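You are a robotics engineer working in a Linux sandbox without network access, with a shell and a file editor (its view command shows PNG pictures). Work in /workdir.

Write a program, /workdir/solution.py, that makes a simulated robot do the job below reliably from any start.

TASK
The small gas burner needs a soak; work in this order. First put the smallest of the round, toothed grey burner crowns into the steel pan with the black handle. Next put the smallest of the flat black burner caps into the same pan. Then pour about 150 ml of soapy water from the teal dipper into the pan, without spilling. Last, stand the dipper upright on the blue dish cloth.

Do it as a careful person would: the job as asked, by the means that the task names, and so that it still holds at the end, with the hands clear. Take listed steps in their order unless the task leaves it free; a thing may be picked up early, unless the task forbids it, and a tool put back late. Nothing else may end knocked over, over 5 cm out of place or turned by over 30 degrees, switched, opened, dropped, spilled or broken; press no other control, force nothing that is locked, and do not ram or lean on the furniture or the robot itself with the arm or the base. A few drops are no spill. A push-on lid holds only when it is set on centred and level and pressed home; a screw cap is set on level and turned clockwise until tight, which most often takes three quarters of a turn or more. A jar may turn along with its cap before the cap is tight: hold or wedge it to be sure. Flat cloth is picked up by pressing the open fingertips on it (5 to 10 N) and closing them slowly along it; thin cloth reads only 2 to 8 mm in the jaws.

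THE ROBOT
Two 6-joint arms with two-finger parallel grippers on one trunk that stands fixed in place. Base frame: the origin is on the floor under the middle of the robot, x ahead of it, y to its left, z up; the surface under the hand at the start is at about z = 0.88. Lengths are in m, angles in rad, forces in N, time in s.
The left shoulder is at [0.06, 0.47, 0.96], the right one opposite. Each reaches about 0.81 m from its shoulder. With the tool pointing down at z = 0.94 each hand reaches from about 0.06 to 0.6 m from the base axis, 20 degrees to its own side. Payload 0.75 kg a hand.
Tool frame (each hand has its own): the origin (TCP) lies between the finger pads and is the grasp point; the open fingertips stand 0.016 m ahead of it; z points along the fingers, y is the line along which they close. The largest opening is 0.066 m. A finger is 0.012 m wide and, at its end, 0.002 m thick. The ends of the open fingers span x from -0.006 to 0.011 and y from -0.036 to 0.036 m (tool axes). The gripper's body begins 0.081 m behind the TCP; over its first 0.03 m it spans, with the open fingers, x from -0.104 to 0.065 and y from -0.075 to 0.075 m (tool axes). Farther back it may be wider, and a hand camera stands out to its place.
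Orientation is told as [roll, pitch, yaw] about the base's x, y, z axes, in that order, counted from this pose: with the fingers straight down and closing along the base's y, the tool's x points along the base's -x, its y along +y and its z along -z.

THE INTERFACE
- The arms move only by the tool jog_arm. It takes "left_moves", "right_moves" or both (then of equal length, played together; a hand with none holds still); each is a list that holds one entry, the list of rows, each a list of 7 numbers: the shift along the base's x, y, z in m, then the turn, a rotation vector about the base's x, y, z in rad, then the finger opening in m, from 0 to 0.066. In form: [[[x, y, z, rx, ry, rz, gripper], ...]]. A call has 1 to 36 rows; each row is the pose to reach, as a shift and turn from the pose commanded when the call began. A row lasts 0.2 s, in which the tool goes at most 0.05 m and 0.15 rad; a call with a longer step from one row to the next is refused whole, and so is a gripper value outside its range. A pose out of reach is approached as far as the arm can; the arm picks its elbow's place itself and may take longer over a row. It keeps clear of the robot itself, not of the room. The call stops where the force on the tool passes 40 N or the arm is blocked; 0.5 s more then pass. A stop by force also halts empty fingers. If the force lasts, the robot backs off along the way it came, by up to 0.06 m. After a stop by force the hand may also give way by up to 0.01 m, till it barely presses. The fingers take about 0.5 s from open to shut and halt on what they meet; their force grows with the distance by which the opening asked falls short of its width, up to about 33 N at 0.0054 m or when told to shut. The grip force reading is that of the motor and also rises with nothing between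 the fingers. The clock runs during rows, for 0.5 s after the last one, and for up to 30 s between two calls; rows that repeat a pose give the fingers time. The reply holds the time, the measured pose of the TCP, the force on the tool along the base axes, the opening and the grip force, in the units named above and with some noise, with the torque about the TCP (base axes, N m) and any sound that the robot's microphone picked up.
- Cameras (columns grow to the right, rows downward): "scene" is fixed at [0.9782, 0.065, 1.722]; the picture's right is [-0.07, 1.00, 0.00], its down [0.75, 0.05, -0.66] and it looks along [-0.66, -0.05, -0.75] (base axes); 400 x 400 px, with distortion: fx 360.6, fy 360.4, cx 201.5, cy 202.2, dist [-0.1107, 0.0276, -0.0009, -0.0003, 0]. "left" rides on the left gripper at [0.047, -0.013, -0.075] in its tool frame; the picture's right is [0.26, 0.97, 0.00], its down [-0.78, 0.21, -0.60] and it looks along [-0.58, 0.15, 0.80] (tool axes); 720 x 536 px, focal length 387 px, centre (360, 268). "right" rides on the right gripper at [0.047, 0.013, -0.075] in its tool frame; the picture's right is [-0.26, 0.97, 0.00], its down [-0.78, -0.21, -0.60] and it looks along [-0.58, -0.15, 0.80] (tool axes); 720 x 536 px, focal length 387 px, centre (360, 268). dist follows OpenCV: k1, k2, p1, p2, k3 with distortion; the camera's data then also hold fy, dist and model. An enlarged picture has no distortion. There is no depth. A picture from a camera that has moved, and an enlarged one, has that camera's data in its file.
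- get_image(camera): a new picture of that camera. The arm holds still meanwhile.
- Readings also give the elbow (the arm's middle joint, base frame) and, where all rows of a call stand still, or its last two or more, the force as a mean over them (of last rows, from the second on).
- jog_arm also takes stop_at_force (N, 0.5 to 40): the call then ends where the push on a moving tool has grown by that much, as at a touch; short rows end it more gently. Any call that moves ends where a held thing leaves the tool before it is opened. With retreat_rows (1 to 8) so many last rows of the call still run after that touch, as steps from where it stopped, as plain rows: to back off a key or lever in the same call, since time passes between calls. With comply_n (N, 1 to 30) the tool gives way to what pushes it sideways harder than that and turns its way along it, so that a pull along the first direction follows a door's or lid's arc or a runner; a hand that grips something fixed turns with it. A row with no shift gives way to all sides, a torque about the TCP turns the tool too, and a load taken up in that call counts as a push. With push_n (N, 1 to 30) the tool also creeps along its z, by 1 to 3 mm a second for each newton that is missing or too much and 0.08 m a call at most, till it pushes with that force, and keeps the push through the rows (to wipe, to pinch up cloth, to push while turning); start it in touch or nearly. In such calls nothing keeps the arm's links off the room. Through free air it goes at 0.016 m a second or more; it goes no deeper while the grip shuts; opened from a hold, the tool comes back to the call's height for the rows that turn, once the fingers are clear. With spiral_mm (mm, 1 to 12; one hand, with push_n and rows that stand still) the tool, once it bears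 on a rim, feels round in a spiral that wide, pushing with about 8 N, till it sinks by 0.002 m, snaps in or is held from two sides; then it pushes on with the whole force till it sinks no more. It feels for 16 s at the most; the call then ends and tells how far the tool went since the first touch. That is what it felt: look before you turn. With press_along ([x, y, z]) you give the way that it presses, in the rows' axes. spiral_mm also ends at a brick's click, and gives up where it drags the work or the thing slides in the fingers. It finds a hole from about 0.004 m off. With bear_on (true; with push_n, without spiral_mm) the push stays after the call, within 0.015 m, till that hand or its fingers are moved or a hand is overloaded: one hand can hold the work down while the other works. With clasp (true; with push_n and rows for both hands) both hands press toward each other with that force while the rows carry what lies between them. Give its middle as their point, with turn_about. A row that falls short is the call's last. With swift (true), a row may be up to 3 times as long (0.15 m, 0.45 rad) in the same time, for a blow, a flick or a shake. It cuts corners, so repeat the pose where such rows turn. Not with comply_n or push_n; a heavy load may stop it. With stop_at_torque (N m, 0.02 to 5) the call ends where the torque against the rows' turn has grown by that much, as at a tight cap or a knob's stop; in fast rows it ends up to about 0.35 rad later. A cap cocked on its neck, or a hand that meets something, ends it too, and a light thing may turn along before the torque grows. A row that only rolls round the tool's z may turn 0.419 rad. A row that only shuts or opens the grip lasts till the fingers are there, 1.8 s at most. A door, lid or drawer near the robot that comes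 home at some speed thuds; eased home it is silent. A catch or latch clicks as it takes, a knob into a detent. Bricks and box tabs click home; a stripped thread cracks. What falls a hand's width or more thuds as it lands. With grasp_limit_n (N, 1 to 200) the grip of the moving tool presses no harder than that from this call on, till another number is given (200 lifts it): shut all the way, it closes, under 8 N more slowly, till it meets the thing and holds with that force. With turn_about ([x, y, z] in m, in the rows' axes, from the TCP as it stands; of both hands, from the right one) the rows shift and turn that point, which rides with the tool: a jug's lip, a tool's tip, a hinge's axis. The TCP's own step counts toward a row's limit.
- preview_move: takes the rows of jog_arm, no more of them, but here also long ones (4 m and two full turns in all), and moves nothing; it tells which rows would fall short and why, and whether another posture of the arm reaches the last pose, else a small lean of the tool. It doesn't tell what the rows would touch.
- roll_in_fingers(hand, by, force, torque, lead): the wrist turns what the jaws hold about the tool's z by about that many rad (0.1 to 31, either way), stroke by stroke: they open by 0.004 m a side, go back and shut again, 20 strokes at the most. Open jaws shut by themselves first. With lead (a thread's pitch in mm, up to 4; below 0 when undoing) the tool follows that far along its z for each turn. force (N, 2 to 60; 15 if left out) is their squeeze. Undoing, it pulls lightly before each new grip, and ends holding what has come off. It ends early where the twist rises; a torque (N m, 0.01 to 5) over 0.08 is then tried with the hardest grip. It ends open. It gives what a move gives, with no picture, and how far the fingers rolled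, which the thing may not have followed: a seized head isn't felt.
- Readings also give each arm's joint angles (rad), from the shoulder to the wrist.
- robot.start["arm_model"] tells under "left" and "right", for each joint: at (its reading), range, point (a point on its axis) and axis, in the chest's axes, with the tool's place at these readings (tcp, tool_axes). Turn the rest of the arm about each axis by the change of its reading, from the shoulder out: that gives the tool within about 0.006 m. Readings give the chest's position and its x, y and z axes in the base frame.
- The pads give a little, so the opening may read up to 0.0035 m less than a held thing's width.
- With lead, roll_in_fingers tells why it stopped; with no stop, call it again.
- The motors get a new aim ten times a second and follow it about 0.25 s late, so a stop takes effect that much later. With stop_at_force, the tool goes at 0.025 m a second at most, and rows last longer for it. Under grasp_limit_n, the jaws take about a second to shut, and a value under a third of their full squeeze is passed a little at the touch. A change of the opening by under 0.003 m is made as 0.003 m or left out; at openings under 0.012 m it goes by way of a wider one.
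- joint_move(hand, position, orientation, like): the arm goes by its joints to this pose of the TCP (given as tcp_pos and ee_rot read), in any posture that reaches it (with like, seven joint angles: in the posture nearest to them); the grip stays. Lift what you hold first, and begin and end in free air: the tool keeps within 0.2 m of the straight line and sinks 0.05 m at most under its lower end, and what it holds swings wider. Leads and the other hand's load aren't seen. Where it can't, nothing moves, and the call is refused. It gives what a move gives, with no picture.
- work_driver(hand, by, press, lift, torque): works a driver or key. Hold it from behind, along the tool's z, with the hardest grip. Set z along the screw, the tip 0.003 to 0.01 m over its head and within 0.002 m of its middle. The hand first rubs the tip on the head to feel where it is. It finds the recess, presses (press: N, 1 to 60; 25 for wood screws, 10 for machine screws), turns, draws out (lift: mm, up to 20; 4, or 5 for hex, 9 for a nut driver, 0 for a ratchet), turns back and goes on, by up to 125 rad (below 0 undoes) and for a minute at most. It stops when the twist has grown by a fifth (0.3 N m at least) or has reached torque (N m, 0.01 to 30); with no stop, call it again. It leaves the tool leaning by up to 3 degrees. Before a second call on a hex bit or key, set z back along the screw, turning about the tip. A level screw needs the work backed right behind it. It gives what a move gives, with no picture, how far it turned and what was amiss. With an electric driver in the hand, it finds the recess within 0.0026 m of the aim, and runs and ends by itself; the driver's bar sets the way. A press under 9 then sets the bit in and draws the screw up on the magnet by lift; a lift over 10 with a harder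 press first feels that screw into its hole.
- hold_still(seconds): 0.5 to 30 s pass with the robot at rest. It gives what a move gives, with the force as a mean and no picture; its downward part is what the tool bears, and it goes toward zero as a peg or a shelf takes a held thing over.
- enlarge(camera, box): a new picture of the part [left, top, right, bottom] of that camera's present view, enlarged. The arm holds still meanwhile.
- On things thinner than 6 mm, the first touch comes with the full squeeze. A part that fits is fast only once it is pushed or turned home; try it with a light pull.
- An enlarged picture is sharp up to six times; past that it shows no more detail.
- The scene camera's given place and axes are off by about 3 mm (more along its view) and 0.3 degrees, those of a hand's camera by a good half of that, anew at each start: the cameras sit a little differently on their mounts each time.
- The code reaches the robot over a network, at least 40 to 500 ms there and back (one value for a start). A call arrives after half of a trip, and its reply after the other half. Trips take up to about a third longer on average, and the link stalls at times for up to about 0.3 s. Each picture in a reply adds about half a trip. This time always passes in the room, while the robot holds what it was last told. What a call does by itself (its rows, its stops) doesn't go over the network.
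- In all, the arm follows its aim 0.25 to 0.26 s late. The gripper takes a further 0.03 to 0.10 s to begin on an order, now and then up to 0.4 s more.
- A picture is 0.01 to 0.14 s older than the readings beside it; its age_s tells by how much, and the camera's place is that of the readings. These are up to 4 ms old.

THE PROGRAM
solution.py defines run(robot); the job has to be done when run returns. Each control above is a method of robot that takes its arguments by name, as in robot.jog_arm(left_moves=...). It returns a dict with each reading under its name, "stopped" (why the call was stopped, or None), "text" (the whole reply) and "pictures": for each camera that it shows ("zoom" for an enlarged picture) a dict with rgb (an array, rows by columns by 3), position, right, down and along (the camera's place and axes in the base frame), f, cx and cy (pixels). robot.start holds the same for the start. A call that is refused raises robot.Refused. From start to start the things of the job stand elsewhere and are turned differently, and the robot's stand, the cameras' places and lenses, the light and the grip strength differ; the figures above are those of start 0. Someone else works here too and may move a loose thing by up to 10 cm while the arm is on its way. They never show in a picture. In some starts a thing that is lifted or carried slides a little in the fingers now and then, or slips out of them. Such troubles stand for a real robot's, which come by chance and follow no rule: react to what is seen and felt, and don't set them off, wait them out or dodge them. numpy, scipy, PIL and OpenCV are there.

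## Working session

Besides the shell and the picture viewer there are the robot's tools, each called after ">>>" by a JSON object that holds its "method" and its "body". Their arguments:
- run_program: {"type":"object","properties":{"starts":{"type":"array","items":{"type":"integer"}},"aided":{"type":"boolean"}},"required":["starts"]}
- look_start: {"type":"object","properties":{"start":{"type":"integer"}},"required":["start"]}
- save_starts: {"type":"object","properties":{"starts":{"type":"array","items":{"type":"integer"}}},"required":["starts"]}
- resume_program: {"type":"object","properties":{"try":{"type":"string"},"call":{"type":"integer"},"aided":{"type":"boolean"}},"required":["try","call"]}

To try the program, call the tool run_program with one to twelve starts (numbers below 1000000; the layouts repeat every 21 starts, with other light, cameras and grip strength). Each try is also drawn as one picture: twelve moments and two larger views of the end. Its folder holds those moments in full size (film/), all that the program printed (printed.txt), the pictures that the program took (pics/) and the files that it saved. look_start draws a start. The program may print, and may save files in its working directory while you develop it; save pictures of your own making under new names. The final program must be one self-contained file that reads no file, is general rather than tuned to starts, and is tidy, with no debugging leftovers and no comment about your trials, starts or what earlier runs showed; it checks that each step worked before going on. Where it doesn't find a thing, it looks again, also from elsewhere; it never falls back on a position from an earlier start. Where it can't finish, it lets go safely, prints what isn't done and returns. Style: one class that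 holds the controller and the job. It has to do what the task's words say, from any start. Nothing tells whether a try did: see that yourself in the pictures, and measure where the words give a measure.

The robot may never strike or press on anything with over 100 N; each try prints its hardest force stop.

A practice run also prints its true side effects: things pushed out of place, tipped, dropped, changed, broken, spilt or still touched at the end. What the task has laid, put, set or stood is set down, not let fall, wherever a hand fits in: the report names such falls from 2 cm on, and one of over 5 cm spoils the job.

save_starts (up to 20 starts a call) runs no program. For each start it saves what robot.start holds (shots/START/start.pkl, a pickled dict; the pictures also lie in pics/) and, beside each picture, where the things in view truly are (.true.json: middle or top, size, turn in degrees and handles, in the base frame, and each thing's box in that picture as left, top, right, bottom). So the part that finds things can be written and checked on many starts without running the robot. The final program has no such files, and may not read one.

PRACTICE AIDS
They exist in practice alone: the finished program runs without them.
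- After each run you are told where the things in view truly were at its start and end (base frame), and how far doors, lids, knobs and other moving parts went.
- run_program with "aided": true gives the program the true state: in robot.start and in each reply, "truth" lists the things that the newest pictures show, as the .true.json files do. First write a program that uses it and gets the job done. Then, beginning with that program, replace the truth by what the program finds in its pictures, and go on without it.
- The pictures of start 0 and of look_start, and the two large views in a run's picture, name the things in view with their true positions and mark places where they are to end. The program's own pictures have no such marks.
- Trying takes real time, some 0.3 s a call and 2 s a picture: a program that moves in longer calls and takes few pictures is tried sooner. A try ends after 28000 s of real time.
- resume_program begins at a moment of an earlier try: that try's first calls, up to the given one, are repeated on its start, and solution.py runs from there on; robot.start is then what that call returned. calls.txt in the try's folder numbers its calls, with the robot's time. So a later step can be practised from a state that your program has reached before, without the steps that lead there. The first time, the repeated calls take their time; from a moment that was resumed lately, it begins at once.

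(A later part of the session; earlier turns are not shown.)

```bash
cd /workdir/dev; ls; wc -l main.py; cat main.py
```

```text
base.py
caphold.py
capt.py
chk_scene.py
creep.py
crop.py
dbg.py
ed.py
ends.py
ends2.py
exp1.py
exp10.py
exp2.py
exp3.py
exp4.py
exp5.py
exp6.py
exp7.py
exp8.py
exp9.py
exp_parts.py
exp_pour.py
fix1.py
fix10.py
fix11.py
fix12.py
fix13.py
fix14.py
fix15.py
fix16.py
fix17.py
fix18.py
fix19.py
fix2.py
fix20.py
fix21.py
fix22.py
fix23.py
fix24.py
fix25.py
fix26.py
fix27.py
fix28.py
fix29.py
fix3.py
fix30.py
fix31.py
fix4.py
fix5.py
fix6.py
fix7.py
fix8.py
fix9.py
geo.py
gshow.py
harness.py
inpan.py
jumps.py
kin.py
main.py
main_036.py
main_045.py
main_047.py
main_050.py
main_053.py
main_regrip.py
main_v1.py
main_v2.py
main_v3.py
main_v4.py
main_v5.py
main_v6.py
main_v7.py
main_v8.py
mont.py
off.py
p_head.py
panset.py
pics.py
raw.py
shape.py
show.py
sim.py
slide.py
stub.py
t1.py
t10.py
t11.py
t12.py
t13.py
t14.py
t15.py
t16.py
t17.py
t18.py
t19.py
t2.py
t20.py
t21.py
t22.py
t23.py
t24.py
t25.py
t26.py
t27.py
t28.py
t29.py
t3.py
t30.py
t31.py
t32.py
t33.py
t34.py
t4.py
t40.py
t41.py
t42.py
t43.py
t44.py
t45.py
t5.py
t50.py
t51.py
t52.py
t53.py
t54.py
t55.py
t56.py
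t57.py
t58.py
t6.py
t60.py
t61.py
t62.py
t63.py
t64.py
t65.py
t66.py
t67.py
t68.py
t69.py
t7.py
t70.py
t71.py
t72.py
t73.py
t74.py
t75.py
t8.py
t9.py
tr.sh
1421 main.py
"""Puts the small burner's crown and cap into the pan, pours 150 ml of soapy water on them
and stands the dipper on the dish cloth."""
from contextlib import suppress
from types import SimpleNamespace as Record

import cv2
import numpy as np
from numpy.linalg import inv, norm
from scipy.ndimage import maximum_filter1d
from scipy.optimize import least_squares
from scipy.spatial.transform import Rotation

TABLE = 0.88
TABLE_EDGE = 0.23
# Beyond this depth the worktop is taken to be crowded.
BARE_DEPTH = 0.49
TRAVEL_HEIGHT = 1.06
SKIM_HEIGHT = 0.025
OPEN = 0.066
LETTING_GO = 0.006
LEANING = 0.027
PROPPED_TILT = 1.22
# Where the cap's middle is to lie between the pads, in the tool's frame.
DEEP_HOLD = np.array([0.001, 0, 0.003])
WANTED_ML = 150.0
UP = np.array([0.0, 0.0, 1.0])
TOOL_DOWN = np.diag([-1.0, 1.0, -1.0])
STOP_ROOM = 0.09
STRAIGHTEST_ELBOW = 0.36
BENT_ELBOW = 1.15
EASY_REACH = 0.582
# The joints sag by so many radians for each metre of the hand's lever; friction grows with what they bear.
SOFTNESS = np.array([0, 0.055, 0.01, 0.028, 0.018, 0])
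LOADED_SOFTNESS = np.array([0, 0.08, 0.022, 0.144, 0.087, 0])
JOINT_PLAY = np.array([0.0025, 0.007, 0.0053, 0.0017, 0.003, 0.0028])
PLAY_PER_SAG = np.array([0, 0.38, 0.27, 0.2, 0, 0])
TRIES = 10


# ------------------------------------------------------------------ geometry

def turn(vector):
    return Rotation.from_rotvec(vector).as_matrix()


def turn_vector(matrix):
    return Rotation.from_matrix(matrix).as_rotvec()


def heading(angle):
    angle = np.asarray(angle, float)
    return np.stack([np.cos(angle), np.sin(angle), 0 * angle], -1)


def bearing(start, end):
    return np.arctan2(end[1] - start[1], end[0] - start[0])


def wrap(angle):
    return (angle + np.pi) % (2 * np.pi) - np.pi


def pose(position=(0, 0, 0), rotation=np.eye(3)):
    frame = np.zeros(np.broadcast_shapes(np.shape(position)[:-1], rotation.shape[:-2]) + (4, 4))
    frame[..., :3, :3], frame[..., :3, 3], frame[..., 3, 3] = rotation, position, 1
    return frame


def standing(position, yaw=0.0, height=TABLE):
    return pose([position[0], position[1], height], turn(UP * yaw))


def origin(frame):
    return frame[..., :3, 3]


def yaw_of(frame):
    return np.arctan2(frame[1, 0], frame[0, 0])


def apart(one, other):
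    return norm(origin(one)[:2] - origin(other)[:2])


def apply(frame, points):
    return points @ np.swapaxes(frame[..., :3, :3], -1, -2) + origin(frame)[..., None, :]


def between(start, end, count=24):
    share = np.linspace(0, 1, count)[:, None]
    spin = turn_vector(end[:3, :3] @ start[:3, :3].T)
    return pose(origin(start) + share * (origin(end) - origin(start)), turn(share * spin) @ start[:3, :3])


def rings(*radius_and_height, count=72):
    circle = heading(np.arange(count) * 2 * np.pi / count)
    return np.vstack([circle * radius + UP * height for radius, height in radius_and_height])


def finger(gap, side):
    """Corners of one finger's cross-sections from its tip to its root, in the tool's frame."""
    return np.array([[0.002 + edge * (0.007 + 0.31 * back), side * (gap / 2 + out), 0.016 - back]
                     for back in np.linspace(0, 0.072, 10) for edge in (-1, 1)
                     for out in (0.1 * back, 0.002 + 0.375 * back)])


def block(*spans):
    return np.stack(np.meshgrid(*spans), -1).reshape(-1, 3)


def hand_parts(gap):
    return [finger(gap, -1), finger(gap, 1), block((-0.03, 0.065), (-0.075, 0.075), (-0.16, -0.078)),
            block((-0.104, -0.03), (-0.025, 0.025), (-0.125, -0.078))]


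def fingers(gap):
    return np.vstack([finger(gap, -1), finger(gap, 1)])


PALM = block(np.linspace(-0.104, 0.065, 12), np.linspace(-0.075, 0.075, 7), -0.078)
HAND = np.vstack([fingers(OPEN), PALM])


# ------------------------------------------------------------------ kinematics

def chain(arm, angles):
    """The tool's frames at rows of joint angles, and their Jacobians."""
    frame, axes, points = pose(np.zeros((len(angles), 3))), [], []
    for axis, point, angle in zip(arm.axes, arm.points, (angles - arm.home).T):
        axes.append(frame[:, :3, :3] @ axis)
        points.append(frame[:, :3, :3] @ point + origin(frame))
        rotation = turn(angle[:, None] * axis)
        frame = frame @ pose(point - rotation @ point, rotation)
    frame, axes = frame @ arm.tool, np.stack(axes, 1)
    sweeps = np.cross(axes, origin(frame)[:, None] - np.stack(points, 1))
    return frame, np.concatenate([sweeps, 0.2 * axes], 2).transpose(0, 2, 1)


def true_tool(arm, angles):
    return pose(arm.shift) @ chain(arm, np.atleast_2d(angles) + arm.offsets)[0]


def solve(arm, frames):
    """Joint readings that truly bring the tool to the frames; not numbers where it cannot get."""
    frames = pose(-arm.shift) @ np.reshape(frames, (-1, 4, 4))
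    angles = np.tile([0, 0, 1.3, 0, 1.5, 0.0], (len(frames), 1))
    way = origin(frames) - arm.points[1]
    angles[:, 0] = np.arctan2(way[:, 1], way[:, 0])
    for _ in range(30):
        reached, jacobian = chain(arm, angles)
        spin = turn_vector(frames[:, :3, :3] @ reached[:, :3, :3].transpose(0, 2, 1))
        miss = np.c_[origin(frames) - origin(reached), 0.2 * spin]
        if np.abs(miss).max() < 1e-5:
            break
        across = jacobian.transpose(0, 2, 1)
        step = np.linalg.solve(across @ jacobian + 1e-5 * np.eye(6), across @ miss[..., None])[..., 0]
        angles += step / np.maximum(1, np.abs(step).max(1, keepdims=True) / 0.4)
    angles -= arm.offsets
    angles[:, 5] = wrap(angles[:, 5])
    angles[norm(miss, axis=1) > 1e-3] = np.nan
    return angles


def continuous(roll, angles):
    """Paths of joint angles with the wrist's roll going on from `roll` without a jump."""
    angles = angles.copy()
    steps = wrap(np.diff(angles[..., 5], axis=-1, prepend=roll))
    angles[..., 5] = roll + np.cumsum(steps, -1)
    return angles


def give(arm, angles):
    """How far the joints sag at rows of angles, and how far friction holds them back."""
    sag = -chain(arm, angles)[1][:, 2] * (LOADED_SOFTNESS if arm.holding is DIPPER else SOFTNESS)
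    return sag, JOINT_PLAY + PLAY_PER_SAG * np.abs(sag)


def margin(arm, angles):
    """How far the joints stay from their stops."""
    return np.nan_to_num(np.minimum(angles - arm.limits[0], arm.limits[1] - angles).min(-1), nan=-1.0)


# ------------------------------------------------------------------ pictures

def view_of(picture):
    axes = Rotation.from_matrix(np.c_[picture['right'], picture['down'], picture['along']]).as_matrix()
    return Record(rgb=picture['rgb'], frame=pose(picture['position'], axes), dist=picture.get('dist', (0, 0)),
                  focal=np.array([picture['f'], picture.get('fy', picture['f'])]),
                  centre=np.array([picture['cx'], picture['cy']]),
                  free=np.pad(np.ones(np.subtract(picture['rgb'].shape[:2], 4), np.float32), 2))


def project(view, points):
    local = (points - origin(view.frame)) @ view.frame[:3, :3]
    ray = local[..., :2] / np.maximum(local[..., 2:], 1e-3)
    square = np.minimum((ray ** 2).sum(-1, keepdims=True), 1.5)
    return ray * (1 + view.dist[0] * square + view.dist[1] * square ** 2) * view.focal + view.centre


def pixel_size(view, point):
    return norm(point - origin(view.frame)) / view.focal[0]


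def sample(image, pixels):
    pixels = np.clip(pixels - 0.5, -1e4, 1e4).astype(np.float32)
    return cv2.remap(image, pixels[..., 0], pixels[..., 1], cv2.INTER_LINEAR, borderMode=cv2.BORDER_REPLICATE)


def cover(view, points, border):
    """Marks the part of a picture that a convex body hides."""
    hull = cv2.convexHull(np.int32(np.clip(project(view, points), -1e4, 1e4)))
    cv2.fillConvexPoly(view.free, hull, 0)
    cv2.polylines(view.free, [hull], True, 0, 2 * border)


def look_through(view, opening):
    """Marks all of a picture as hidden but for what shows through a convex opening."""
    view.free *= cv2.fillConvexPoly(np.zeros_like(view.free), cv2.convexHull(np.int32(project(view, opening))), 1)


def level_grid(middle, height, half, step):
    span = np.arange(-half, half + 1e-9, step)
    return np.stack(np.broadcast_arrays(middle[0] + span[:, None], middle[1] + span, height), -1)


def darkness(view):
    grey = view.rgb.mean(2, dtype=np.float32)
    return -grey / max(np.percentile(grey, 80), 30)


def tealness(view):
    return np.minimum(view.rgb @ np.float32([-1, 2, -1]), view.rgb @ np.float32([-2, 2, 0])) / 120


def ring_score(image, free, radius, soft, signed):
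    """How much of a circle of this radius (in cells) round each cell runs along an edge."""
    smooth = cv2.GaussianBlur(image, (0, 0), 1.0)
    slope = -np.gradient(smooth, axis=0) - 1j * np.gradient(smooth, axis=1)
    slope = free * slope / (np.abs(slope) + soft)
    span = np.arange(-int(radius) - 3, int(radius) + 4)
    offset = span[:, None] + 1j * span
    weight = np.exp(-0.5 * (np.abs(offset) - radius) ** 2)
    outward = offset / np.maximum(np.abs(offset), 1)
    terms = [(slope ** power, outward ** power * weight / weight.sum()) for power in ((1, 2) if signed else (2,))]
    return sum(cv2.filter2D(np.float32(part(field)), -1, np.float32(part(kernel)), borderType=cv2.BORDER_CONSTANT)
               for field, kernel in terms for part in (np.real, np.imag)) / len(terms)


def candidates(view, kind, middle, half):
    """Places within `half` of the middle where a thing of this kind may stand, the likeliest first."""
    step = 0.002
    cells = level_grid(middle, TABLE + kind.height, half + kind.radius + 0.01, step)
    pixels = project(view, cells)
    image = cv2.GaussianBlur(kind.image(view), (0, 0), max(0.3, 0.4 * step / pixel_size(view, middle)))
    score = ring_score(sample(image, pixels), sample(view.free, pixels), kind.radius / step, kind.soft, kind.signed)
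    score[np.abs(cells[..., :2] - middle[:2]).max(-1) > half] = 0
    best = (score >= cv2.dilate(score, np.ones((15, 15)))) & (score > 0.1)
    return cells[best][np.argsort(-score[best])]


def handle_direction(view, kind, place):
    """The direction in which a bar of the handle's colour leaves the vessel, and how clearly it does."""
    angles = np.arange(0, 2 * np.pi, 0.02)
    axis = np.linspace(*kind.handle, 30)[7:-4]
    bar = heading(angles)[:, None] * axis[:, :1] + UP * axis[:, 2:] + [*place[:2], TABLE]
    aside = heading(angles + np.pi / 2)[:, None]
    coloured = np.float32(kind.image(view) > kind.handle_tone)
    coloured = cv2.GaussianBlur(coloured, (0, 0), 0.003 / pixel_size(view, place))
    left, middle, right = (sample(coloured, project(view, bar + aside * shift)) for shift in (-0.022, 0, 0.022))
    free = sample(view.free, project(view, bar))
    score = (free * middle * (1 - 0.6 * np.maximum(left, right))).mean(1) + 0.3 * (free * middle).min(1)
    score = cv2.GaussianBlur(np.tile(score, 3)[None], (0, 0), 3)[0, len(angles):-len(angles)]
    return wrap(angles[np.argmax(score)]), score.max()


def pattern(view, point):
    """How strongly the picture is patterned at the fineness that a crown's teeth have at this point."""
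    blur = max(0.7, 0.0005 / pixel_size(view, point))
    fine, coarse = (cv2.GaussianBlur(darkness(view), (0, 0), width) for width in (blur, 3 * blur))
    return np.abs(fine - coarse)


def top_matches(view, kind, frame):
    """Whether a part's top is patterned on every side that shows, for a crown, or mostly plain, for a cap."""
    top = apply(frame, rings(*[(radius, kind.top) for radius in (0.004, 0.008, 0.012, 0.015, 0.018)]))
    pixels = project(view, top).reshape(5, 8, 9, 2).swapaxes(0, 1).reshape(8, -1, 2)
    sectors, shows = sample(pattern(view, origin(frame)), pixels), sample(view.free, pixels).min(1) > 0.99
    if np.median(sectors) < 0.014:
        return kind is CAP
    return kind is CROWN and np.all(np.median(sectors, 1)[shows] > 0.011)


def onto_teeth(view, kind, place):
    """The place near by at which a crown covers the most pattern; its outline alone may lead to its shadow."""
    cells = level_grid(place, place[2], 2 * kind.radius, 0.001)
    disc = np.float32(norm(level_grid((0, 0), 0, kind.radius, 0.001), axis=-1) < kind.radius)
    patterned = np.minimum(sample(pattern(view, place), project(view, cells)), 0.03)
    return cells.reshape(-1, 3)[np.argmax(cv2.filter2D(patterned, -1, disc, borderType=cv2.BORDER_CONSTANT))]


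def stands_free(view, frame):
    """Whether bright bare table shows round a dark part, as it does not round the big crown's inner ring."""
    around, part = (-sample(darkness(view), project(view, apply(frame, rings(ring)))[None])
                    for ring in ((0.042, 0), (0.015, 0.01)))
    return np.percentile(around, 70) > 1.5 * np.median(part)


def is_steel(view, frame):
    """Whether the wall inside a pan's rim is not black, as the wok burner's ring is."""
    return np.median(sample(darkness(view), project(view, apply(frame, rings((0.055, 0.071))))[None])) < -0.2


def outline(view, frame, parts):
    """Points on the outline of a thing made of convex parts: (own points, pixels, outward normals)."""
    hulls, found = [], []
    for cloud, count in parts:
        corners = project(view, apply(frame, cloud)).astype(np.float32)
        hull = cv2.convexHull(corners, returnPoints=False)[:, 0]
        hulls.append(corners[hull])
        hull = np.r_[hull, hull[0]]
        way = np.r_[0, np.cumsum(norm(np.diff(corners[hull], axis=0), axis=1))]
        stops = np.arange(count) * way[-1] / count
        points = np.stack([np.interp(stops, way, axis) for axis in cloud[hull].T], -1)
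        pixels = project(view, apply(frame, points))
        along = np.roll(pixels, -1, 0) - np.roll(pixels, 1, 0)
        found.append(np.c_[points, pixels, along[:, ::-1] * [1, -1] / (norm(along, axis=1, keepdims=True) + 1e-9)])
< truncated lines 480-1279 >
        self.watch_dipper()
        inward = heading(bearing(origin(self.tool(arm)), arm.points[1]))
        self.lift(arm, UP * 0.028 + np.arange(4)[:, None] * 0.015 * inward, 0.15, 0.006)
        self.hold = self.hold @ pose(GRIPPED, turn([0, -0.06, 0])) @ pose(-GRIPPED)
        self.watch_dipper()

    def dipper(self):
        return self.tool(self.left) @ self.hold

    def watch_dipper(self):
        """Sees how the dipper hangs in the hand. Returns the picture, or None if it does not show that."""
        expected = self.dipper()
        view = self.zoom(apply(expected, np.array([[0.02, 0, 0.055]]))[0], 0.115)
        for slip in sorted(block(0, np.arange(-1, 5) * -0.1, (-0.08, 0, 0.08)), key=norm):
            guess = expected @ pose(BEARING, turn(slip)) @ pose(-BEARING)
            frame, share = fit(view, DIPPER, guess, (0.004, 0.004, 0.004, 0.06, 0.06, 0.04), 0.008, GRIPPED)
            if share > 0.28:
                self.hold = inv(self.tool(self.left)) @ frame
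                return view
        return None

    def dipper_load(self):
        """Points of the dipper and of the hand that holds it, in the dipper's frame."""
        return np.vstack([DIPPER_BODY, apply(inv(self.hold), HAND[::3])])

    def room_for(self, frames):
        """The left arm's joint angles with the dipper at the frames, and how far it then stays from the pan."""
        angles = solve(self.left, frames @ inv(self.hold)).reshape(*frames.shape[:-2], 6)
        return angles, self.clearance(apply(frames, self.dipper_load()), ignore=['crown', 'cap'])

    def bring(self, frames, speed):
        """Takes the dipper through the frames, and rights it if the fingers tell that it has slid meanwhile."""
        arm, gap = self.left, self.left.gap
        self.follow(arm, continuous(arm.angles[5], solve(arm, frames @ inv(self.hold))), speed)
        if abs(arm.gap - gap) > 0.0015:
            self.steady(frames[-1])

    def steady(self, frame, within=0.003):
        """Brings the dipper itself to a frame near by, however it now hangs in the hand."""
        self.watch_dipper()
        self.move(self.left, frame @ inv(self.hold), 0.3, within)

    def raised(self, frames, first, last):
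        """Lifts ways of the dipper off the table, from the first height to the last one, and between them no higher
        than the things in the way demand, for a dipper that slips should not fall far."""
        points, heights = apply(frames, self.dipper_load()), np.full(frames.shape[:2], TABLE + SKIM_HEIGHT)
        for height in np.arange(TABLE + SKIM_HEIGHT, CARRY_HEIGHT, 0.008):
            tight = self.clearance(points + UP * height, ignore=['crown', 'cap']) < 0.012
            heights[tight] = height + 0.008
        depths = points[..., 0].max(-1)
        heights[(depths > BARE_DEPTH) & (depths > depths[:, :1] + 0.003)] = CARRY_HEIGHT
        heights = maximum_filter1d(heights, 3)
        heights = np.c_[np.full(len(heights), first), heights, np.full(len(heights), last)]
        heights = np.minimum(np.maximum.accumulate(heights, 1), np.maximum.accumulate(heights[:, ::-1], 1)[:, ::-1])
        return pose(heights[:, 1:, None] * UP) @ np.concatenate([frames, frames[:, -1:]], 1)

    def plan_carry(self, goal):
        """The level dipper's frames on a short, low way to the goal that the wrist can follow, or None."""
        arm, now = self.left, self.dipper()
        start, share = np.r_[origin(now)[:2], 0, yaw_of(now)], np.linspace(0, 1, 15)[1:, None]
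        ways, spin = [], wrap(yaw_of(goal) - yaw_of(now))
        for spin in (spin, spin - 2 * np.pi * np.sign(spin)):
            end = np.r_[origin(goal)[:2], 0, start[3] + spin]
            for x, gone, turned in block((-0.1, -0.05, 0, 0.05), (0, 0.25, 0.5), (0, 0.25, 0.5, 0.75, 1)):
                stops = [start, start + (end - start) * [gone, gone, 0, turned] + [x, 0, 0, 0], end]
                ways.append(np.vstack([start] + [a + share * (b - a) for a, b in zip(stops, stops[1:])]))
        ways = np.array(ways)
        frames = pose(ways[..., :3], turn(ways[..., 3].reshape(-1, 1) * UP).reshape(*ways.shape[:2], 3, 3))
        frames = self.raised(frames, now[2, 3], goal[2, 3])
        angles, room = self.room_for(frames)
        reach, bend = margin(arm, continuous(arm.angles[5], angles)), np.nan_to_num(angles[..., 2])
        score = 10 * np.minimum(reach, 0.12) + 60 * np.minimum(room, 0.012) + np.minimum(bend, 1)
        score += 10 * np.minimum(frames[..., 0, 3], TABLE_EDGE + 0.06)
        steps = norm(np.diff(apply(frames, DIPPER_BODY[::16]), axis=1), axis=-1).max(-1)
        effort = (steps * (1 + 30 * (frames[:, 1:, 2, 3] - TABLE - SKIM_HEIGHT))).sum(1)
        best = np.argmax(score.min(1) + score.mean(1) - effort)
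        return frames[best] if reach[best].min() > -0.02 and room[best].min() > 0 else None

    def carry(self, goal):
        """Carries the dipper to the goal in legs, seeing between them that the hold and the way are still good."""
        self.check_hold()
        frames = self.plan_carry(goal)
        if frames is None:
            self.rest_dipper()
            raise RuntimeError('there is no way to carry the dipper')
        heights = frames[:, 2, 3]
        low, risen = np.argmax(heights > heights[0] + 0.01), np.argmax(heights > heights.max() - 0.01) + 1
        for leg in np.split(frames, [low // 2, low, risen, (risen + len(frames)) // 2]):
            if len(leg) and norm(leg[-1] - self.dipper()) > 0.01:
                self.check_place(PAN, 0.012)
                self.bring(leg, 0.6)
                self.watch_dipper()
                self.check_hold()
                if apply(self.dipper(), DIPPER_BOWL)[:, 2].min() < leg[-1, 2, 3] - 0.008:
                    self.steady(leg[-1])

    def check_hold(self):
        """Sets the dipper down, to be taken anew, if it is near the table and has slid far toward the fingertips."""
        if self.left.gap > self.left.first_gap + 0.003 and self.dipper()[2, 3] < TABLE + 0.04 and self.rest_dipper():
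            raise RuntimeError('the dipper slid in the hand')

    def rest_dipper(self):
        """Sets the dipper down right where it is. False if there is no room for it on the table."""
        place = standing(origin(self.dipper()), yaw_of(self.dipper()))
        room = self.room_for(place[None])[1][0] > 0.003 and TABLE_EDGE + 0.03 < place[0, 3] < BARE_DEPTH
        if room:
            self.set_down(place)
        return room

    def pouring(self, azimuth, tilts):
        """The dipper's frames with its foot just over the pan, tilted to its spout."""
        tilts = np.atleast_1d(tilts)
        heights = TABLE + PAN.top + np.interp(tilts, (0, DRY_TILT), (0.02, 0.012))
        feet = origin(self.places['pan']) * [1, 1, 0] - FOOT_BEHIND * heading(azimuth) + heights[:, None] * UP
        return pose(feet, turn(UP * (azimuth + np.pi / 2)) @ turn(tilts[:, None] * [1, 0, 0])) @ pose(-DIPPER_FOOT)

    def plan_pour(self):
        """The direction to pour in: free of the pan's handle, easy on the arm and open to the scene camera."""
        azimuths = np.radians(np.arange(-40, 111, 10))
        angles, room = self.room_for(np.array([self.pouring(azimuth, np.arange(7) * 0.11) for azimuth in azimuths]))
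        camera = bearing(origin(self.places['pan']), origin(self.scene.frame))
        score = 10 * np.minimum(margin(self.left, angles), 0.2) + 200 * np.minimum(room, 0.008)
        score = (score + 3 * np.minimum(np.nan_to_num(angles[..., 2]), 1.35)).min(1)
        score += 1.5 * np.minimum(np.abs(wrap(azimuths + np.pi / 2 - camera)), 1.0) - 0.1 * np.abs(azimuths - 0.4)
        for poor in self.poor_azimuths:
            score -= np.abs(azimuths - poor) < 0.3
        return azimuths[np.argmax(score)]

    def hover(self, azimuth):
        """Holds the dipper level over the pan, and sees that the pan is still there."""
        level = self.pouring(azimuth, 0)[0]
        if apart(self.dipper(), level) > 0.02:
            self.carry(level)
        self.steady(level)
        self.check_place(PAN, 0.006)

    def gauge(self, azimuth):
        """Millilitres in the level dipper, read from the water's edge on its far wall."""
        for _ in range(3):
            self.wait(2.0)
            view = self.watch_dipper()
            if view is not None:
                line = water_line(view, self.dipper())
                if np.isfinite(line).sum() >= 12:
                    return water_below(0, UP * np.nanpercentile(line, 30))
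        self.poor_azimuths.append(azimuth)
        raise RuntimeError('the water in the dipper is not to be seen')

    def tilt_for(self, kept):
        """The tilt at which so many millilitres stay in the dipper."""
        tilts = np.linspace(1.3, 0.05, 126)
        return np.interp(kept - self.held_back, [water_below(tilt, DIPPER_LIP) for tilt in tilts], tilts)

    def tip(self, azimuth, dry, tilt):
        """Tips the dipper to the tilt, slowly from where it is still `dry`, lets it run off and rights it."""
        self.bring(self.pouring(azimuth, np.linspace(0, dry, 8)), 0.5)
        self.steady(self.pouring(azimuth, dry)[0])
        self.check_place(PAN, 0.006)
        self.bring(self.pouring(azimuth, np.linspace(dry, tilt, 8)), 0.1)
        self.wait(6.0)
        self.watch_dipper()
        self.tipped = max(self.tipped, np.arcsin(self.dipper()[2, 1]))
        self.bring(self.pouring(azimuth, np.linspace(tilt, dry, 8)), 0.5)
        self.wait(2.0)
        self.bring(self.pouring(azimuth, np.linspace(dry, 0, 8)), 0.5)

    def pour(self):
        """Pours a little less than is wanted, measures what has left the dipper and makes up the rest."""
        if not self.left.holding:
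            self.take_dipper()
        else:
            self.find(PAN)
        azimuth = self.plan_pour()
        for _ in range(5):
            self.hover(azimuth)
            water = self.gauge(azimuth)
            self.full = self.full or water
            self.poured = self.full - water
            if self.poured > WANTED_ML - 14:
                return
            if self.tipped:
                self.held_back = np.clip(water - water_below(self.tipped, DIPPER_LIP), HELD_BACK - 50, HELD_BACK + 50)
            tilt = self.tilt_for(self.full - WANTED_ML + 3)
            self.tip(azimuth, max(self.tilt_for(water) - 0.08, DRY_TILT), tilt)
        self.poor_azimuths.append(azimuth)
        raise RuntimeError('the water does not run as it should')

    def plan_standing(self):
        """The dipper's frame on the cloth, near its middle, where the arm reaches it well and clear of the pan."""
        x, y, yaws = block((-0.03, 0), (-0.03, -0.015, 0, 0.015, 0.03), np.radians(np.arange(120, 241, 10))).T
        frames = pose(self.cloth + np.c_[x, y, 0 * x], turn(yaws[:, None] * UP))
        angles, room = self.room_for(frames[:, None] @ pose(np.array([0, 0.05, 0.12])[:, None] * UP))
        score = 2 * np.minimum(margin(self.left, angles), 0.6).min(1) + 100 * np.minimum(room, 0.025).min(1)
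        return frames[np.argmax(score - 0.3 * np.abs(yaws - 2.6) - 20 * np.hypot(x, y))]

    def set_down(self, goal):
        """Lowers the dipper from just over the goal till it stands, and lets it go."""
        arm = self.left

        def lower(height, speed, within=None):
            self.move(arm, self.before(arm, pose(UP * height) @ goal @ inv(self.hold), 0), speed, within)
            self.watch_dipper()

        self.watch_dipper()
        for height in (0.02, 0.006):
            lower(height, 0.3, 0.004)
        for _ in range(2):
            with suppress(RuntimeError):
                lower(-0.001, 0.12)
            if self.dipper()[2, 3] < TABLE + 0.005:
                break
        self.places['dipper'] = standing(origin(self.dipper()), yaw_of(self.dipper()))
        self.grip(arm, OPEN)
        self.withdraw(arm)

    def stands_on_cloth(self):
        self.park(self.left)
        self.find(DIPPER)
        self.see_cloth(self.overview())
        return np.abs(self.cloth - origin(self.places['dipper'])).max() < 0.045

    def stand_dipper(self):
        if not self.left.holding:
            if self.stands_on_cloth():
                return
            self.take_dipper()
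        self.see_cloth(self.overview())
        cloth, goal = self.cloth, self.plan_standing()
        self.carry(pose(UP * 0.05) @ goal)
        self.see_cloth(self.overview())
        if norm(self.cloth - cloth) > 0.025:
            raise RuntimeError('the cloth is not where it was')
        self.set_down(goal)
        if not self.stands_on_cloth():
            raise RuntimeError('the dipper does not stand on the cloth')

    # -------------------------------------------------------------- the job

    def survey(self):
        """Finds the things of the job and learns how the right arm's readings err."""
        self.find(DIPPER)
        self.range_scene()
        for kind in (DIPPER, PAN, CAP, CROWN):
            self.find(kind)
        self.find_cloth()
        self.learn_arm(self.right, CAP, 0.15)
        self.confirm(PAN)

    def draw_back(self):
        """Frees the right hand and takes both hands out of the way."""
        if self.right.holding:
            self.put_back()
        for arm in (self.right, self.left):
            self.withdraw(arm)
            self.park(arm)

    def persist(self, step):
        """Does a step. Where it goes wrong, the hands draw back and it begins anew from what is then seen."""
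        for tries_left in reversed(range(TRIES)):
            try:
                return step()
            except (RuntimeError, self.robot.Refused) as trouble:
                if not tries_left:
                    raise
                print(f'Trying again: {trouble}.')
            with suppress(RuntimeError, self.robot.Refused):
                self.draw_back()

    def let_go(self):
        """Puts what the hands hold back where it was taken from, and takes them clear."""
        if self.left.holding:
            self.carry(pose(UP * 0.04) @ self.left.taken)
            self.set_down(self.left.taken)
        self.draw_back()

    def run(self):
        steps = [('find the things', self.survey),
                 ('put the crown into the pan', lambda: self.put_in_pan(CROWN)),
                 ('put the cap into the pan', lambda: self.put_in_pan(CAP)),
                 ('pour the water', self.pour),
                 ('stand the dipper on the cloth', self.stand_dipper)]
        try:
            while steps:
                self.persist(steps[0][1])
                del steps[0]
            print(f'Done; about {self.poured:.0f} ml were poured.')
        except (RuntimeError, self.robot.Refused) as trouble:
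            with suppress(RuntimeError, self.robot.Refused):
                self.persist(self.let_go)
            left_over = ', '.join(name for name, _ in steps)
            print(f'Gave up, as {trouble}; {self.poured:.0f} ml were poured. Not done: {left_over}.')


def run(robot):
    Soak(robot).run()
```

```bash
cd /workdir/dev; sed -n 296,640p main.py
```

```text
    disc = np.float32(norm(level_grid((0, 0), 0, kind.radius, 0.001), axis=-1) < kind.radius)
    patterned = np.minimum(sample(pattern(view, place), project(view, cells)), 0.03)
    return cells.reshape(-1, 3)[np.argmax(cv2.filter2D(patterned, -1, disc, borderType=cv2.BORDER_CONSTANT))]


def stands_free(view, frame):
    """Whether bright bare table shows round a dark part, as it does not round the big crown's inner ring."""
    around, part = (-sample(darkness(view), project(view, apply(frame, rings(ring)))[None])
                    for ring in ((0.042, 0), (0.015, 0.01)))
    return np.percentile(around, 70) > 1.5 * np.median(part)


def is_steel(view, frame):
    """Whether the wall inside a pan's rim is not black, as the wok burner's ring is."""
    return np.median(sample(darkness(view), project(view, apply(frame, rings((0.055, 0.071))))[None])) < -0.2


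def outline(view, frame, parts):
    """Points on the outline of a thing made of convex parts: (own points, pixels, outward normals)."""
    hulls, found = [], []
    for cloud, count in parts:
        corners = project(view, apply(frame, cloud)).astype(np.float32)
        hull = cv2.convexHull(corners, returnPoints=False)[:, 0]
        hulls.append(corners[hull])
        hull = np.r_[hull, hull[0]]
        way = np.r_[0, np.cumsum(norm(np.diff(corners[hull], axis=0), axis=1))]
        stops = np.arange(count) * way[-1] / count
        points = np.stack([np.interp(stops, way, axis) for axis in cloud[hull].T], -1)
        pixels = project(view, apply(frame, points))
        along = np.roll(pixels, -1, 0) - np.roll(pixels, 1, 0)
        found.append(np.c_[points, pixels, along[:, ::-1] * [1, -1] / (norm(along, axis=1, keepdims=True) + 1e-9)])
    found = np.array([row for own, rows in zip(hulls, found) for row in rows
                      if all(hull is own or cv2.pointPolygonTest(hull, tuple(row[3:5]), True) < -2 for hull in hulls)])
    return found[:, :3], found[:, 3:5], found[:, 5:]


def edge_offsets(image, pixels, normals, reach, signed):
    """How far along each normal the image falls off most steeply, and by how much it falls there."""
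    steps = np.arange(-int(reach) - 3, int(reach) + 3.1, 0.5)
    profile = sample(image, pixels[:, None] + normals[:, None] * steps[:, None])
    fall = profile[:, :-6] - profile[:, 6:]
    if not signed:
        fall = cv2.GaussianBlur(np.abs(fall), (7, 1), 0)
    steps = steps[3:-3]
    best = np.argmax(fall * (1 - 0.4 * (steps / steps[-1]) ** 2), axis=1)
    height = fall[np.arange(len(fall)), best]
    weight = np.maximum(fall - 0.6 * height[:, None], 0) * (np.abs(steps - steps[best, None]) <= 2.5) + 1e-12
    return weight @ steps / weight.sum(1), height


def fit(view, kind, frame, spread, reach, pivot=(0, 0, 0)):
    """Moves a thing's outline onto the picture's edges, which lie within `reach` of it. `spread` tells how far
    it may shift and turn about its `pivot`. Returns its frame and the share of its visible outline that was found."""
    image = cv2.GaussianBlur(kind.image(view), (0, 0), 0.8)
    size, spread, change = pixel_size(view, origin(frame)), np.array(spread), np.zeros(6)

    def moved(x):
        about = frame @ pose(pivot)
        return pose(origin(about) + x[:3] * spread[:3], turn(x[3:] * spread[3:]) @ about[:3, :3]) @ inv(pose(pivot))

    def misses(x):
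        return ((project(view, apply(moved(x), points)) - edges) * normals).sum(1)[seen] * size

    def cost(x):
        miss = misses(x) / max(reach / 5, 0.5 * size)
        return np.r_[np.sign(miss) * np.sqrt(np.log1p(miss ** 2)) * 0.7, x]

    for reach in np.geomspace(reach, 0.0015, 5):
        points, pixels, normals = outline(view, moved(change), kind.parts)
        offsets, falls = edge_offsets(image, pixels, normals, max(reach / size, 1.5), kind.signed)
        edges = pixels + normals * offsets[:, None]
        seen = (falls > kind.contrast) & (sample(view.free, edges[None])[0] > 0.99)
        change = least_squares(cost, change, max_nfev=12).x
    visible = max(sample(view.free, pixels[None]).sum(), 0.6 * len(points))
    return moved(change), np.sum(np.abs(misses(change)) < max(0.0009, size)) / visible


# ------------------------------------------------------------------ the things

CROWN = Record(name='crown', gap=0.046, radius=0.023, height=0.015, top=0.02, handle=None,
               rim=0.012, pitch=0.25, tips=0.001, shortfall=0.002, scene_share=0.33, hand_share=0.54,
               image=darkness, signed=True, soft=0.04, contrast=0.06, tilt_error=1.0,
               parts=[(rings((0.0236, 0.012), (0.0236, 0.014), (0.0213, 0.02)), 60)])
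CAP = Record(name='cap', gap=0.053, radius=0.0265, height=0.003, top=0.005, handle=None,
             rim=0.001, pitch=0.5, tips=-0.003, shortfall=0.008, scene_share=0.55, hand_share=0.55,
             image=darkness, signed=True, soft=0.04, contrast=0.1, tilt_error=0.02,
             parts=[(rings((0.0265, 0.0008), (0.0265, 0.0035), (0.0251, 0.005)), 60)])
PAN = Record(name='pan', radius=0.068, height=0.071, top=0.072, inside=0.064, outside=0.0655, floor=0.004,
             scene_share=0.48, hand_share=0.48,
             handle=np.array([[0.08, 0, 0.06], [0.21, 0, 0.087]]), handle_tone=-0.42,
             image=darkness, signed=False, soft=0.01, contrast=0.1, tilt_error=0.05,
             parts=[(np.vstack([rings((0.0682, 0.071)),
                                [[x, 40 * x * x - 0.076, 0.071] for x in (-0.008, 0, 0.008)]]), 100)])
DIPPER = Record(name='dipper', gap=0.02, radius=0.075, height=0.082, top=0.088, scene_share=0.35, hand_share=0.35,
                handle=np.array([[0.08, 0, 0.078], [0.2, 0, 0.084]]), handle_tone=0.45,
                image=tealness, signed=True, soft=0.05, contrast=0.15, tilt_error=0.012,
                parts=[(rings((0.0752, 0.079), (0.0752, 0.082), (0.074, 0.083)), 100),
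                       (rings((0.071, 0.078), (0.0563, 0.0025), (0.0538, 0)), 100),
                       (np.array([[x, side * width, z] for x, width, heights in
                                  ((0.08, 0.011, (0.0745, 0.0825)), (0.19, 0.0131, (0.0815, 0.0863)))
                                  for side in (-1, 1) for z in heights]), 60)])
KINDS = {kind.name: kind for kind in (CROWN, CAP, PAN, DIPPER)}
CLOTH_SIDE = 0.2
CLOTH_SHOWING = 0.7

# The hand takes the dipper's handle from its sides, leaning back so that the handle's end bears under the hand.
HANDLE_ROTATION = turn(UP * np.pi) @ turn([0, -0.5, 0]) @ TOOL_DOWN
HANDLE_GRIP = pose(np.array([0.11, 0, 0.082]) + 0.03 * HANDLE_ROTATION[:, 2], HANDLE_ROTATION)
SWING_GRIP = np.array([0.115, 0, 0.074])
GRIPPED = np.array([0.11, 0, 0.078])
BEARING = np.array([0.185, 0, 0.084])
DIPPER_BOWL = np.vstack([rings((0.056, 0), (0.062, 0.03), (0.076, 0.08), count=24), rings((0.03, 0), count=8)])
DIPPER_BODY = np.vstack([DIPPER_BOWL, block(np.linspace(0.09, 0.207, 8), 0, 0.076)])
# A slow stream runs down the dipper's wall and leaves it at the foot, so foot and spout both go over the pan.
DIPPER_FOOT = np.array([0, -0.056, 0])
DIPPER_LIP = np.array([0, -0.085, 0.083])
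FOOT_BEHIND = 0.024
CARRY_HEIGHT = 1.0
DRY_TILT = 0.2
# The water stands over the lip before it runs: about so many millilitres stay in beyond what a level allows.
HELD_BACK = 106.0
# Water is this share of the volume that the cone under its visible edge has.
FILLED_SHARE = 0.885


def water_below(tilt, point):
    """Millilitres that the dipper holds under a level through its own `point` when it is tilted to its spout."""
    heights = np.arange(0.0025, 0.085, 0.001)
    radii = 0.0545 + 0.19 * heights
    cut = np.clip((point[1] + (point[2] - heights) / np.tan(max(tilt, 0.03))) / radii, -1, 1)
    return FILLED_SHARE * 1000 * np.sum(radii ** 2 * (np.pi - np.arccos(cut) + cut * np.sqrt(1 - cut ** 2)))


def water_line(view, frame):
    """Height of the water over the dipper's foot at points round its wall; not numbers where it is hidden."""
    angles = np.radians(np.arange(-60, 241, 2.0))
    heights = np.arange(0.076, 0.025, -0.00025)
    wall = apply(frame, heading(angles)[:, None] * (0.0545 + 0.19 * heights)[:, None] + UP * heights[:, None])
    colours = sample(cv2.GaussianBlur(view.rgb.astype(np.float32), (0, 0), 0.8), project(view, wall))
    teal = colours[..., 0] < 0.55 * colours[..., 1]
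    dry = np.clip(np.argmin(teal, axis=1), 0, len(heights) - 1)
    rows = np.arange(len(angles))
    toward = origin(view.frame) - origin(frame)
    facing = heading(angles) @ frame[:3, :3].T @ toward / norm(toward[:2]) < -0.35
    below = colours[rows, np.minimum(dry + 20, len(heights) - 1)].mean(1)
    good = facing & (dry > 4) & (below > 0.45 * np.median(below[facing]))
    return np.where(good, (wall[rows, dry, 2] - origin(frame)[2]) / frame[2, 2], np.nan)


class Soak:
    """The controller of both arms and the job."""

    def __init__(self, robot):
        self.robot = robot
        self.left, self.right = self.describe('left'), self.describe('right')
        self.note(robot.start)
        self.scene = view_of(robot.start['pictures']['scene'])
        self.scene_shift = np.zeros(3)
        self.places, self.marks, self.decoys, self.cloth = {}, {}, [], None
        self.hold, self.toppled, self.poor_azimuths = None, 0, []
        self.held_back, self.full, self.poured, self.tipped = HELD_BACK, None, 0.0, 0.0
        self.take_over(self.left)
        self.take_over(self.right)

    # -------------------------------------------------------------- arms

    def describe(self, name):
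        start = self.robot.start
        model, chest = start['arm_model'][name], np.array(start['chest position'])
        home, limits, points, axes = (np.delete(model[key], 2, 0) for key in ('at', 'range', 'point', 'axis'))
        limits = limits + [STOP_ROOM, -STOP_ROOM]
        limits[2, 0] = max(limits[2, 0], STRAIGHTEST_ELBOW)
        tool = pose(model['tcp'] + chest, Rotation.from_matrix(np.transpose(model['tool_axes'])).as_matrix())
        rotation = Rotation.from_euler('xyz', start[name + '_ee_rot']).as_matrix() @ TOOL_DOWN
        mount = inv(pose(start[name + '_tcp_pos'], rotation)) @ view_of(start['pictures'][name]).frame
        return Record(name=name, home=home, limits=limits.T, points=points + chest,
                      axes=axes / norm(axes, axis=1)[:, None], tool=tool, mount=mount,
                      offsets=np.zeros(6), shift=np.zeros(3), mount_shift=np.zeros(3), sights=[],
                      asked=None, sag=np.zeros(6), slack=np.zeros(6),
                      opening=OPEN, holding=None, taken=None, first_gap=None)

    def take_over(self, arm):
        """Aims the arm at its own readings, so that it is known what pose the rows of a call count from."""
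        start, arm.asked = self.robot.start, arm.angles
        with suppress(self.robot.Refused):
            self.note(self.robot.joint_move(hand=arm.name, position=start[arm.name + '_tcp_pos'],
                                            orientation=start[arm.name + '_ee_rot']))
        (arm.sag,), (play,) = give(arm, arm.angles[None])
        arm.slack = np.clip(arm.asked + arm.sag - arm.angles, -play, play)

    def note(self, reply):
        for arm in (self.left, self.right):
            arm.angles = np.delete(reply[arm.name + '_joint angles'], 2)
            arm.gap = reply[arm.name + '_finger_gap']
        return reply

    def tool(self, arm):
        return true_tool(arm, arm.angles)[0]

    def jog(self, arm, path):
        """One call through rows of joint angles, with the joints' sag and play made up for.
        False if the arm was stopped."""
        before, lag, (sags, plays) = arm.angles, arm.asked - arm.angles, give(arm, path)
        side, anchor, aims = np.clip(arm.slack / plays[0], -1, 1), arm.angles, [arm.asked]
        for angles, sag, play in zip(path, sags, plays):
            moved = np.abs(angles - anchor) > 0.002
            side = np.where(moved, np.sign(angles - anchor), side)
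            anchor = np.where(moved, angles, anchor)
            aim = angles + lag + (side * play - arm.slack) - (sag - arm.sag)
            aims.append(np.clip(aim, arm.limits[0] + 0.01, arm.limits[1] - 0.01))
        frames = chain(arm, np.array(aims + aims[-1:] * 2))[0]
        spins = turn_vector(frames[1:, :3, :3] @ frames[0, :3, :3].T)
        rows = np.c_[origin(frames[1:]) - origin(frames[0]), spins, np.full(len(spins), arm.opening)]
        reply = self.note(self.robot.jog_arm(**{arm.name + '_moves': [rows.tolist()]}))
        stopped = reply['stopped'] or 'out of reach' in reply['text']
        arm.asked = arm.angles if stopped else aims[-1]
        (sag,), (play,) = give(arm, arm.angles[None])
        stuck = np.clip(arm.slack + (arm.asked - arm.angles - lag) + (sag - arm.sag), -play, play)
        arm.slack = np.where((np.abs(arm.angles - before) > 0.002) & (not stopped), side * play, stuck)
        arm.sag = sag
        self.check_load(arm)
        return not stopped

    @staticmethod
    def check_load(arm):
        if arm.holding and arm.gap < 0.004:
            kind, arm.holding = arm.holding, None
            raise RuntimeError(f'the {kind.name} slipped out of the hand')

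    def glide(self, arm, path, speed):
        """Goes along a path of joint angles, easing in and out. False if the arm was stopped."""
        path = np.clip(np.vstack([arm.angles, path]), arm.limits[0] + 0.02, arm.limits[1] - 0.02)
        frames = chain(arm, path)[0]
        shifts = norm(np.diff(origin(frames), axis=0), axis=1)
        spins = norm(turn_vector(frames[1:, :3, :3] @ frames[:-1, :3, :3].transpose(0, 2, 1)), axis=1)
        way = np.r_[0, np.cumsum(np.maximum(shifts / 0.018, spins / 0.06) / speed + 1e-9)]
        calls = int(way[-1] // 32) + 1
        share = np.linspace(0, 1, int(way[-1] / calls) + 3)[1:]
        stops = (np.arange(calls)[:, None] + share ** 2 * (3 - 2 * share)) * way[-1] / calls
        return all(self.jog(arm, np.stack([np.interp(row, way, joint) for joint in path.T], -1)) for row in stops)

    def follow(self, arm, path, speed=1.0):
        """Goes to the end of a path. A stretched arm's own friction can stop it; it then goes on more slowly."""
        if margin(arm, path[-1]) < -0.15 or np.isnan(path).any():
            raise RuntimeError(f'the {arm.name} arm does not reach there')
        for slower in (1, 2, 3):
            if self.glide(arm, path, speed / slower):
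                return
            if arm.angles[2] > BENT_ELBOW:
                break
            path = path[np.argmin(norm(path - arm.angles, axis=1)):]
        raise RuntimeError(f'the {arm.name} arm was stopped')

    def move(self, arm, frame, speed=1.0, within=None):
        """Goes straight to the frame, and once or twice more if it comes to rest over `within` off it."""
        for _ in range(3):
            self.follow(arm, continuous(arm.angles[5], solve(arm, between(self.tool(arm), frame, 12))), speed)
            miss = inv(frame) @ self.tool(arm)
            if within is None or max(norm(origin(miss)), 0.1 * norm(turn_vector(miss[:3, :3]))) < within:
                return

    def lift(self, arm, shifts, speed, within=None):
        """Shifts the hand by the first of the shifts that the arm makes with ease."""
        lifted = pose(shifts) @ self.tool(arm)
        self.move(arm, lifted[np.argmax(np.minimum(margin(arm, solve(arm, lifted)), 0.08))], speed, within)

    def travel(self, arm, frame):
        """Goes to the frame by way of a height that clears everything on the table."""
        stops = [arm.angles]
        for end in (self.tool(arm), frame):
            lifts = np.linspace(max(0, TRAVEL_HEIGHT - end[2, 3]), 0, 8)
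            angles = solve(arm, pose(lifts[:, None] * UP) @ end)
            stops += list(angles[margin(arm, angles) > 0.05][:1])
        stops.append(solve(arm, frame)[0])
        self.follow(arm, np.vstack([np.linspace(a, b, 12) for a, b in zip(stops, stops[1:])]))

    @staticmethod
    def before(arm, frame, back):
        """The tool's frame `back` before the given one, pitched and twisted no more than the joints need."""
        changes = block(0, np.arange(10) * -0.05, np.arange(-5, 6) * 0.05)
        frames = frame @ pose(rotation=turn(changes @ HANDLE_ROTATION)) @ pose(-UP * back)
        score = 20 * np.minimum(margin(arm, solve(arm, frames)), 0.05) - norm(changes, axis=1)
        return frames[np.argmax(score)]

    def withdraw(self, arm):
        """Draws a hand that is down among the things back along its fingers."""
        if self.tool(arm)[2, 3] < 0.97 and arm.holding is not DIPPER:
            self.move(arm, self.before(arm, self.tool(arm), 0.1), 0.5)

    def grip(self, arm, opening):
        arm.opening, arm.holding = float(np.clip(opening, 0, OPEN)), None
        self.note(self.robot.jog_arm(**{arm.name + '_moves': [[[0, 0, 0, 0, 0, 0, arm.opening]] * 5]}))

    def grasp(self, arm, kind, place):
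        """Shuts the fingers on the thing that stands at the place."""
        self.grip(arm, 0)
        if abs(arm.gap - kind.gap) > 0.009:
            self.grip(arm, OPEN)
            raise RuntimeError(f'the fingers missed the {kind.name}')
        arm.holding, arm.taken, arm.first_gap = kind, place, arm.gap
        self.hold = inv(self.tool(arm)) @ place
        del self.places[kind.name]

    def wait(self, seconds):
        self.note(self.robot.hold_still(seconds=seconds))

    def park(self, arm):
        """Takes the hand out of the scene camera's way."""
        rest = pose([0.26, arm.points[1][1], 1.13], TOOL_DOWN)
        if arm.holding is DIPPER:
            self.carry(standing((0.4, 0.22), 2.4, CARRY_HEIGHT))
        elif norm(origin(self.tool(arm)) - origin(rest)) > 0.04:
            self.travel(arm, rest)

    def clearance(self, points, ignore=(), in_pan=False):
        """How far each cloud of points stays from the things on the table."""
        gaps = [np.ones(points.shape[:-1])]
        for name, frame in self.places.items():
            kind, local = KINDS[name], apply(inv(frame), points)
            if name in ignore:
                continue
            radius = norm(local[..., :2], axis=-1)
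            beside = kind.inside - radius if in_pan and kind is PAN else radius - kind.radius - 0.004
            above = local[..., 2] - kind.top
            inside = np.minimum(np.maximum(beside, above), 0)
            gaps.append(np.hypot(np.maximum(beside, 0), np.maximum(above, 0)) + inside)
            if kind.handle is not None:
                root, end = kind.handle
                along = np.clip((local[..., :1] - root[0]) / (end[0] - root[0]), 0, 1)
                gaps.append(norm(local - root - along * (end - root), axis=-1) - 0.012)
        return np.min(gaps, axis=(0, -1))

    # -------------------------------------------------------------- seeing

    def scene_view(self, picture):
        view = view_of(picture)
        view.frame = pose(self.scene_shift) @ view.frame
        for arm in (self.left, self.right):
            for part in hand_parts(arm.gap):
                cover(view, apply(self.tool(arm), part), 3)
        return view

    def overview(self):
        return self.scene_view(self.robot.get_image(camera='scene')['pictures']['scene'])
```

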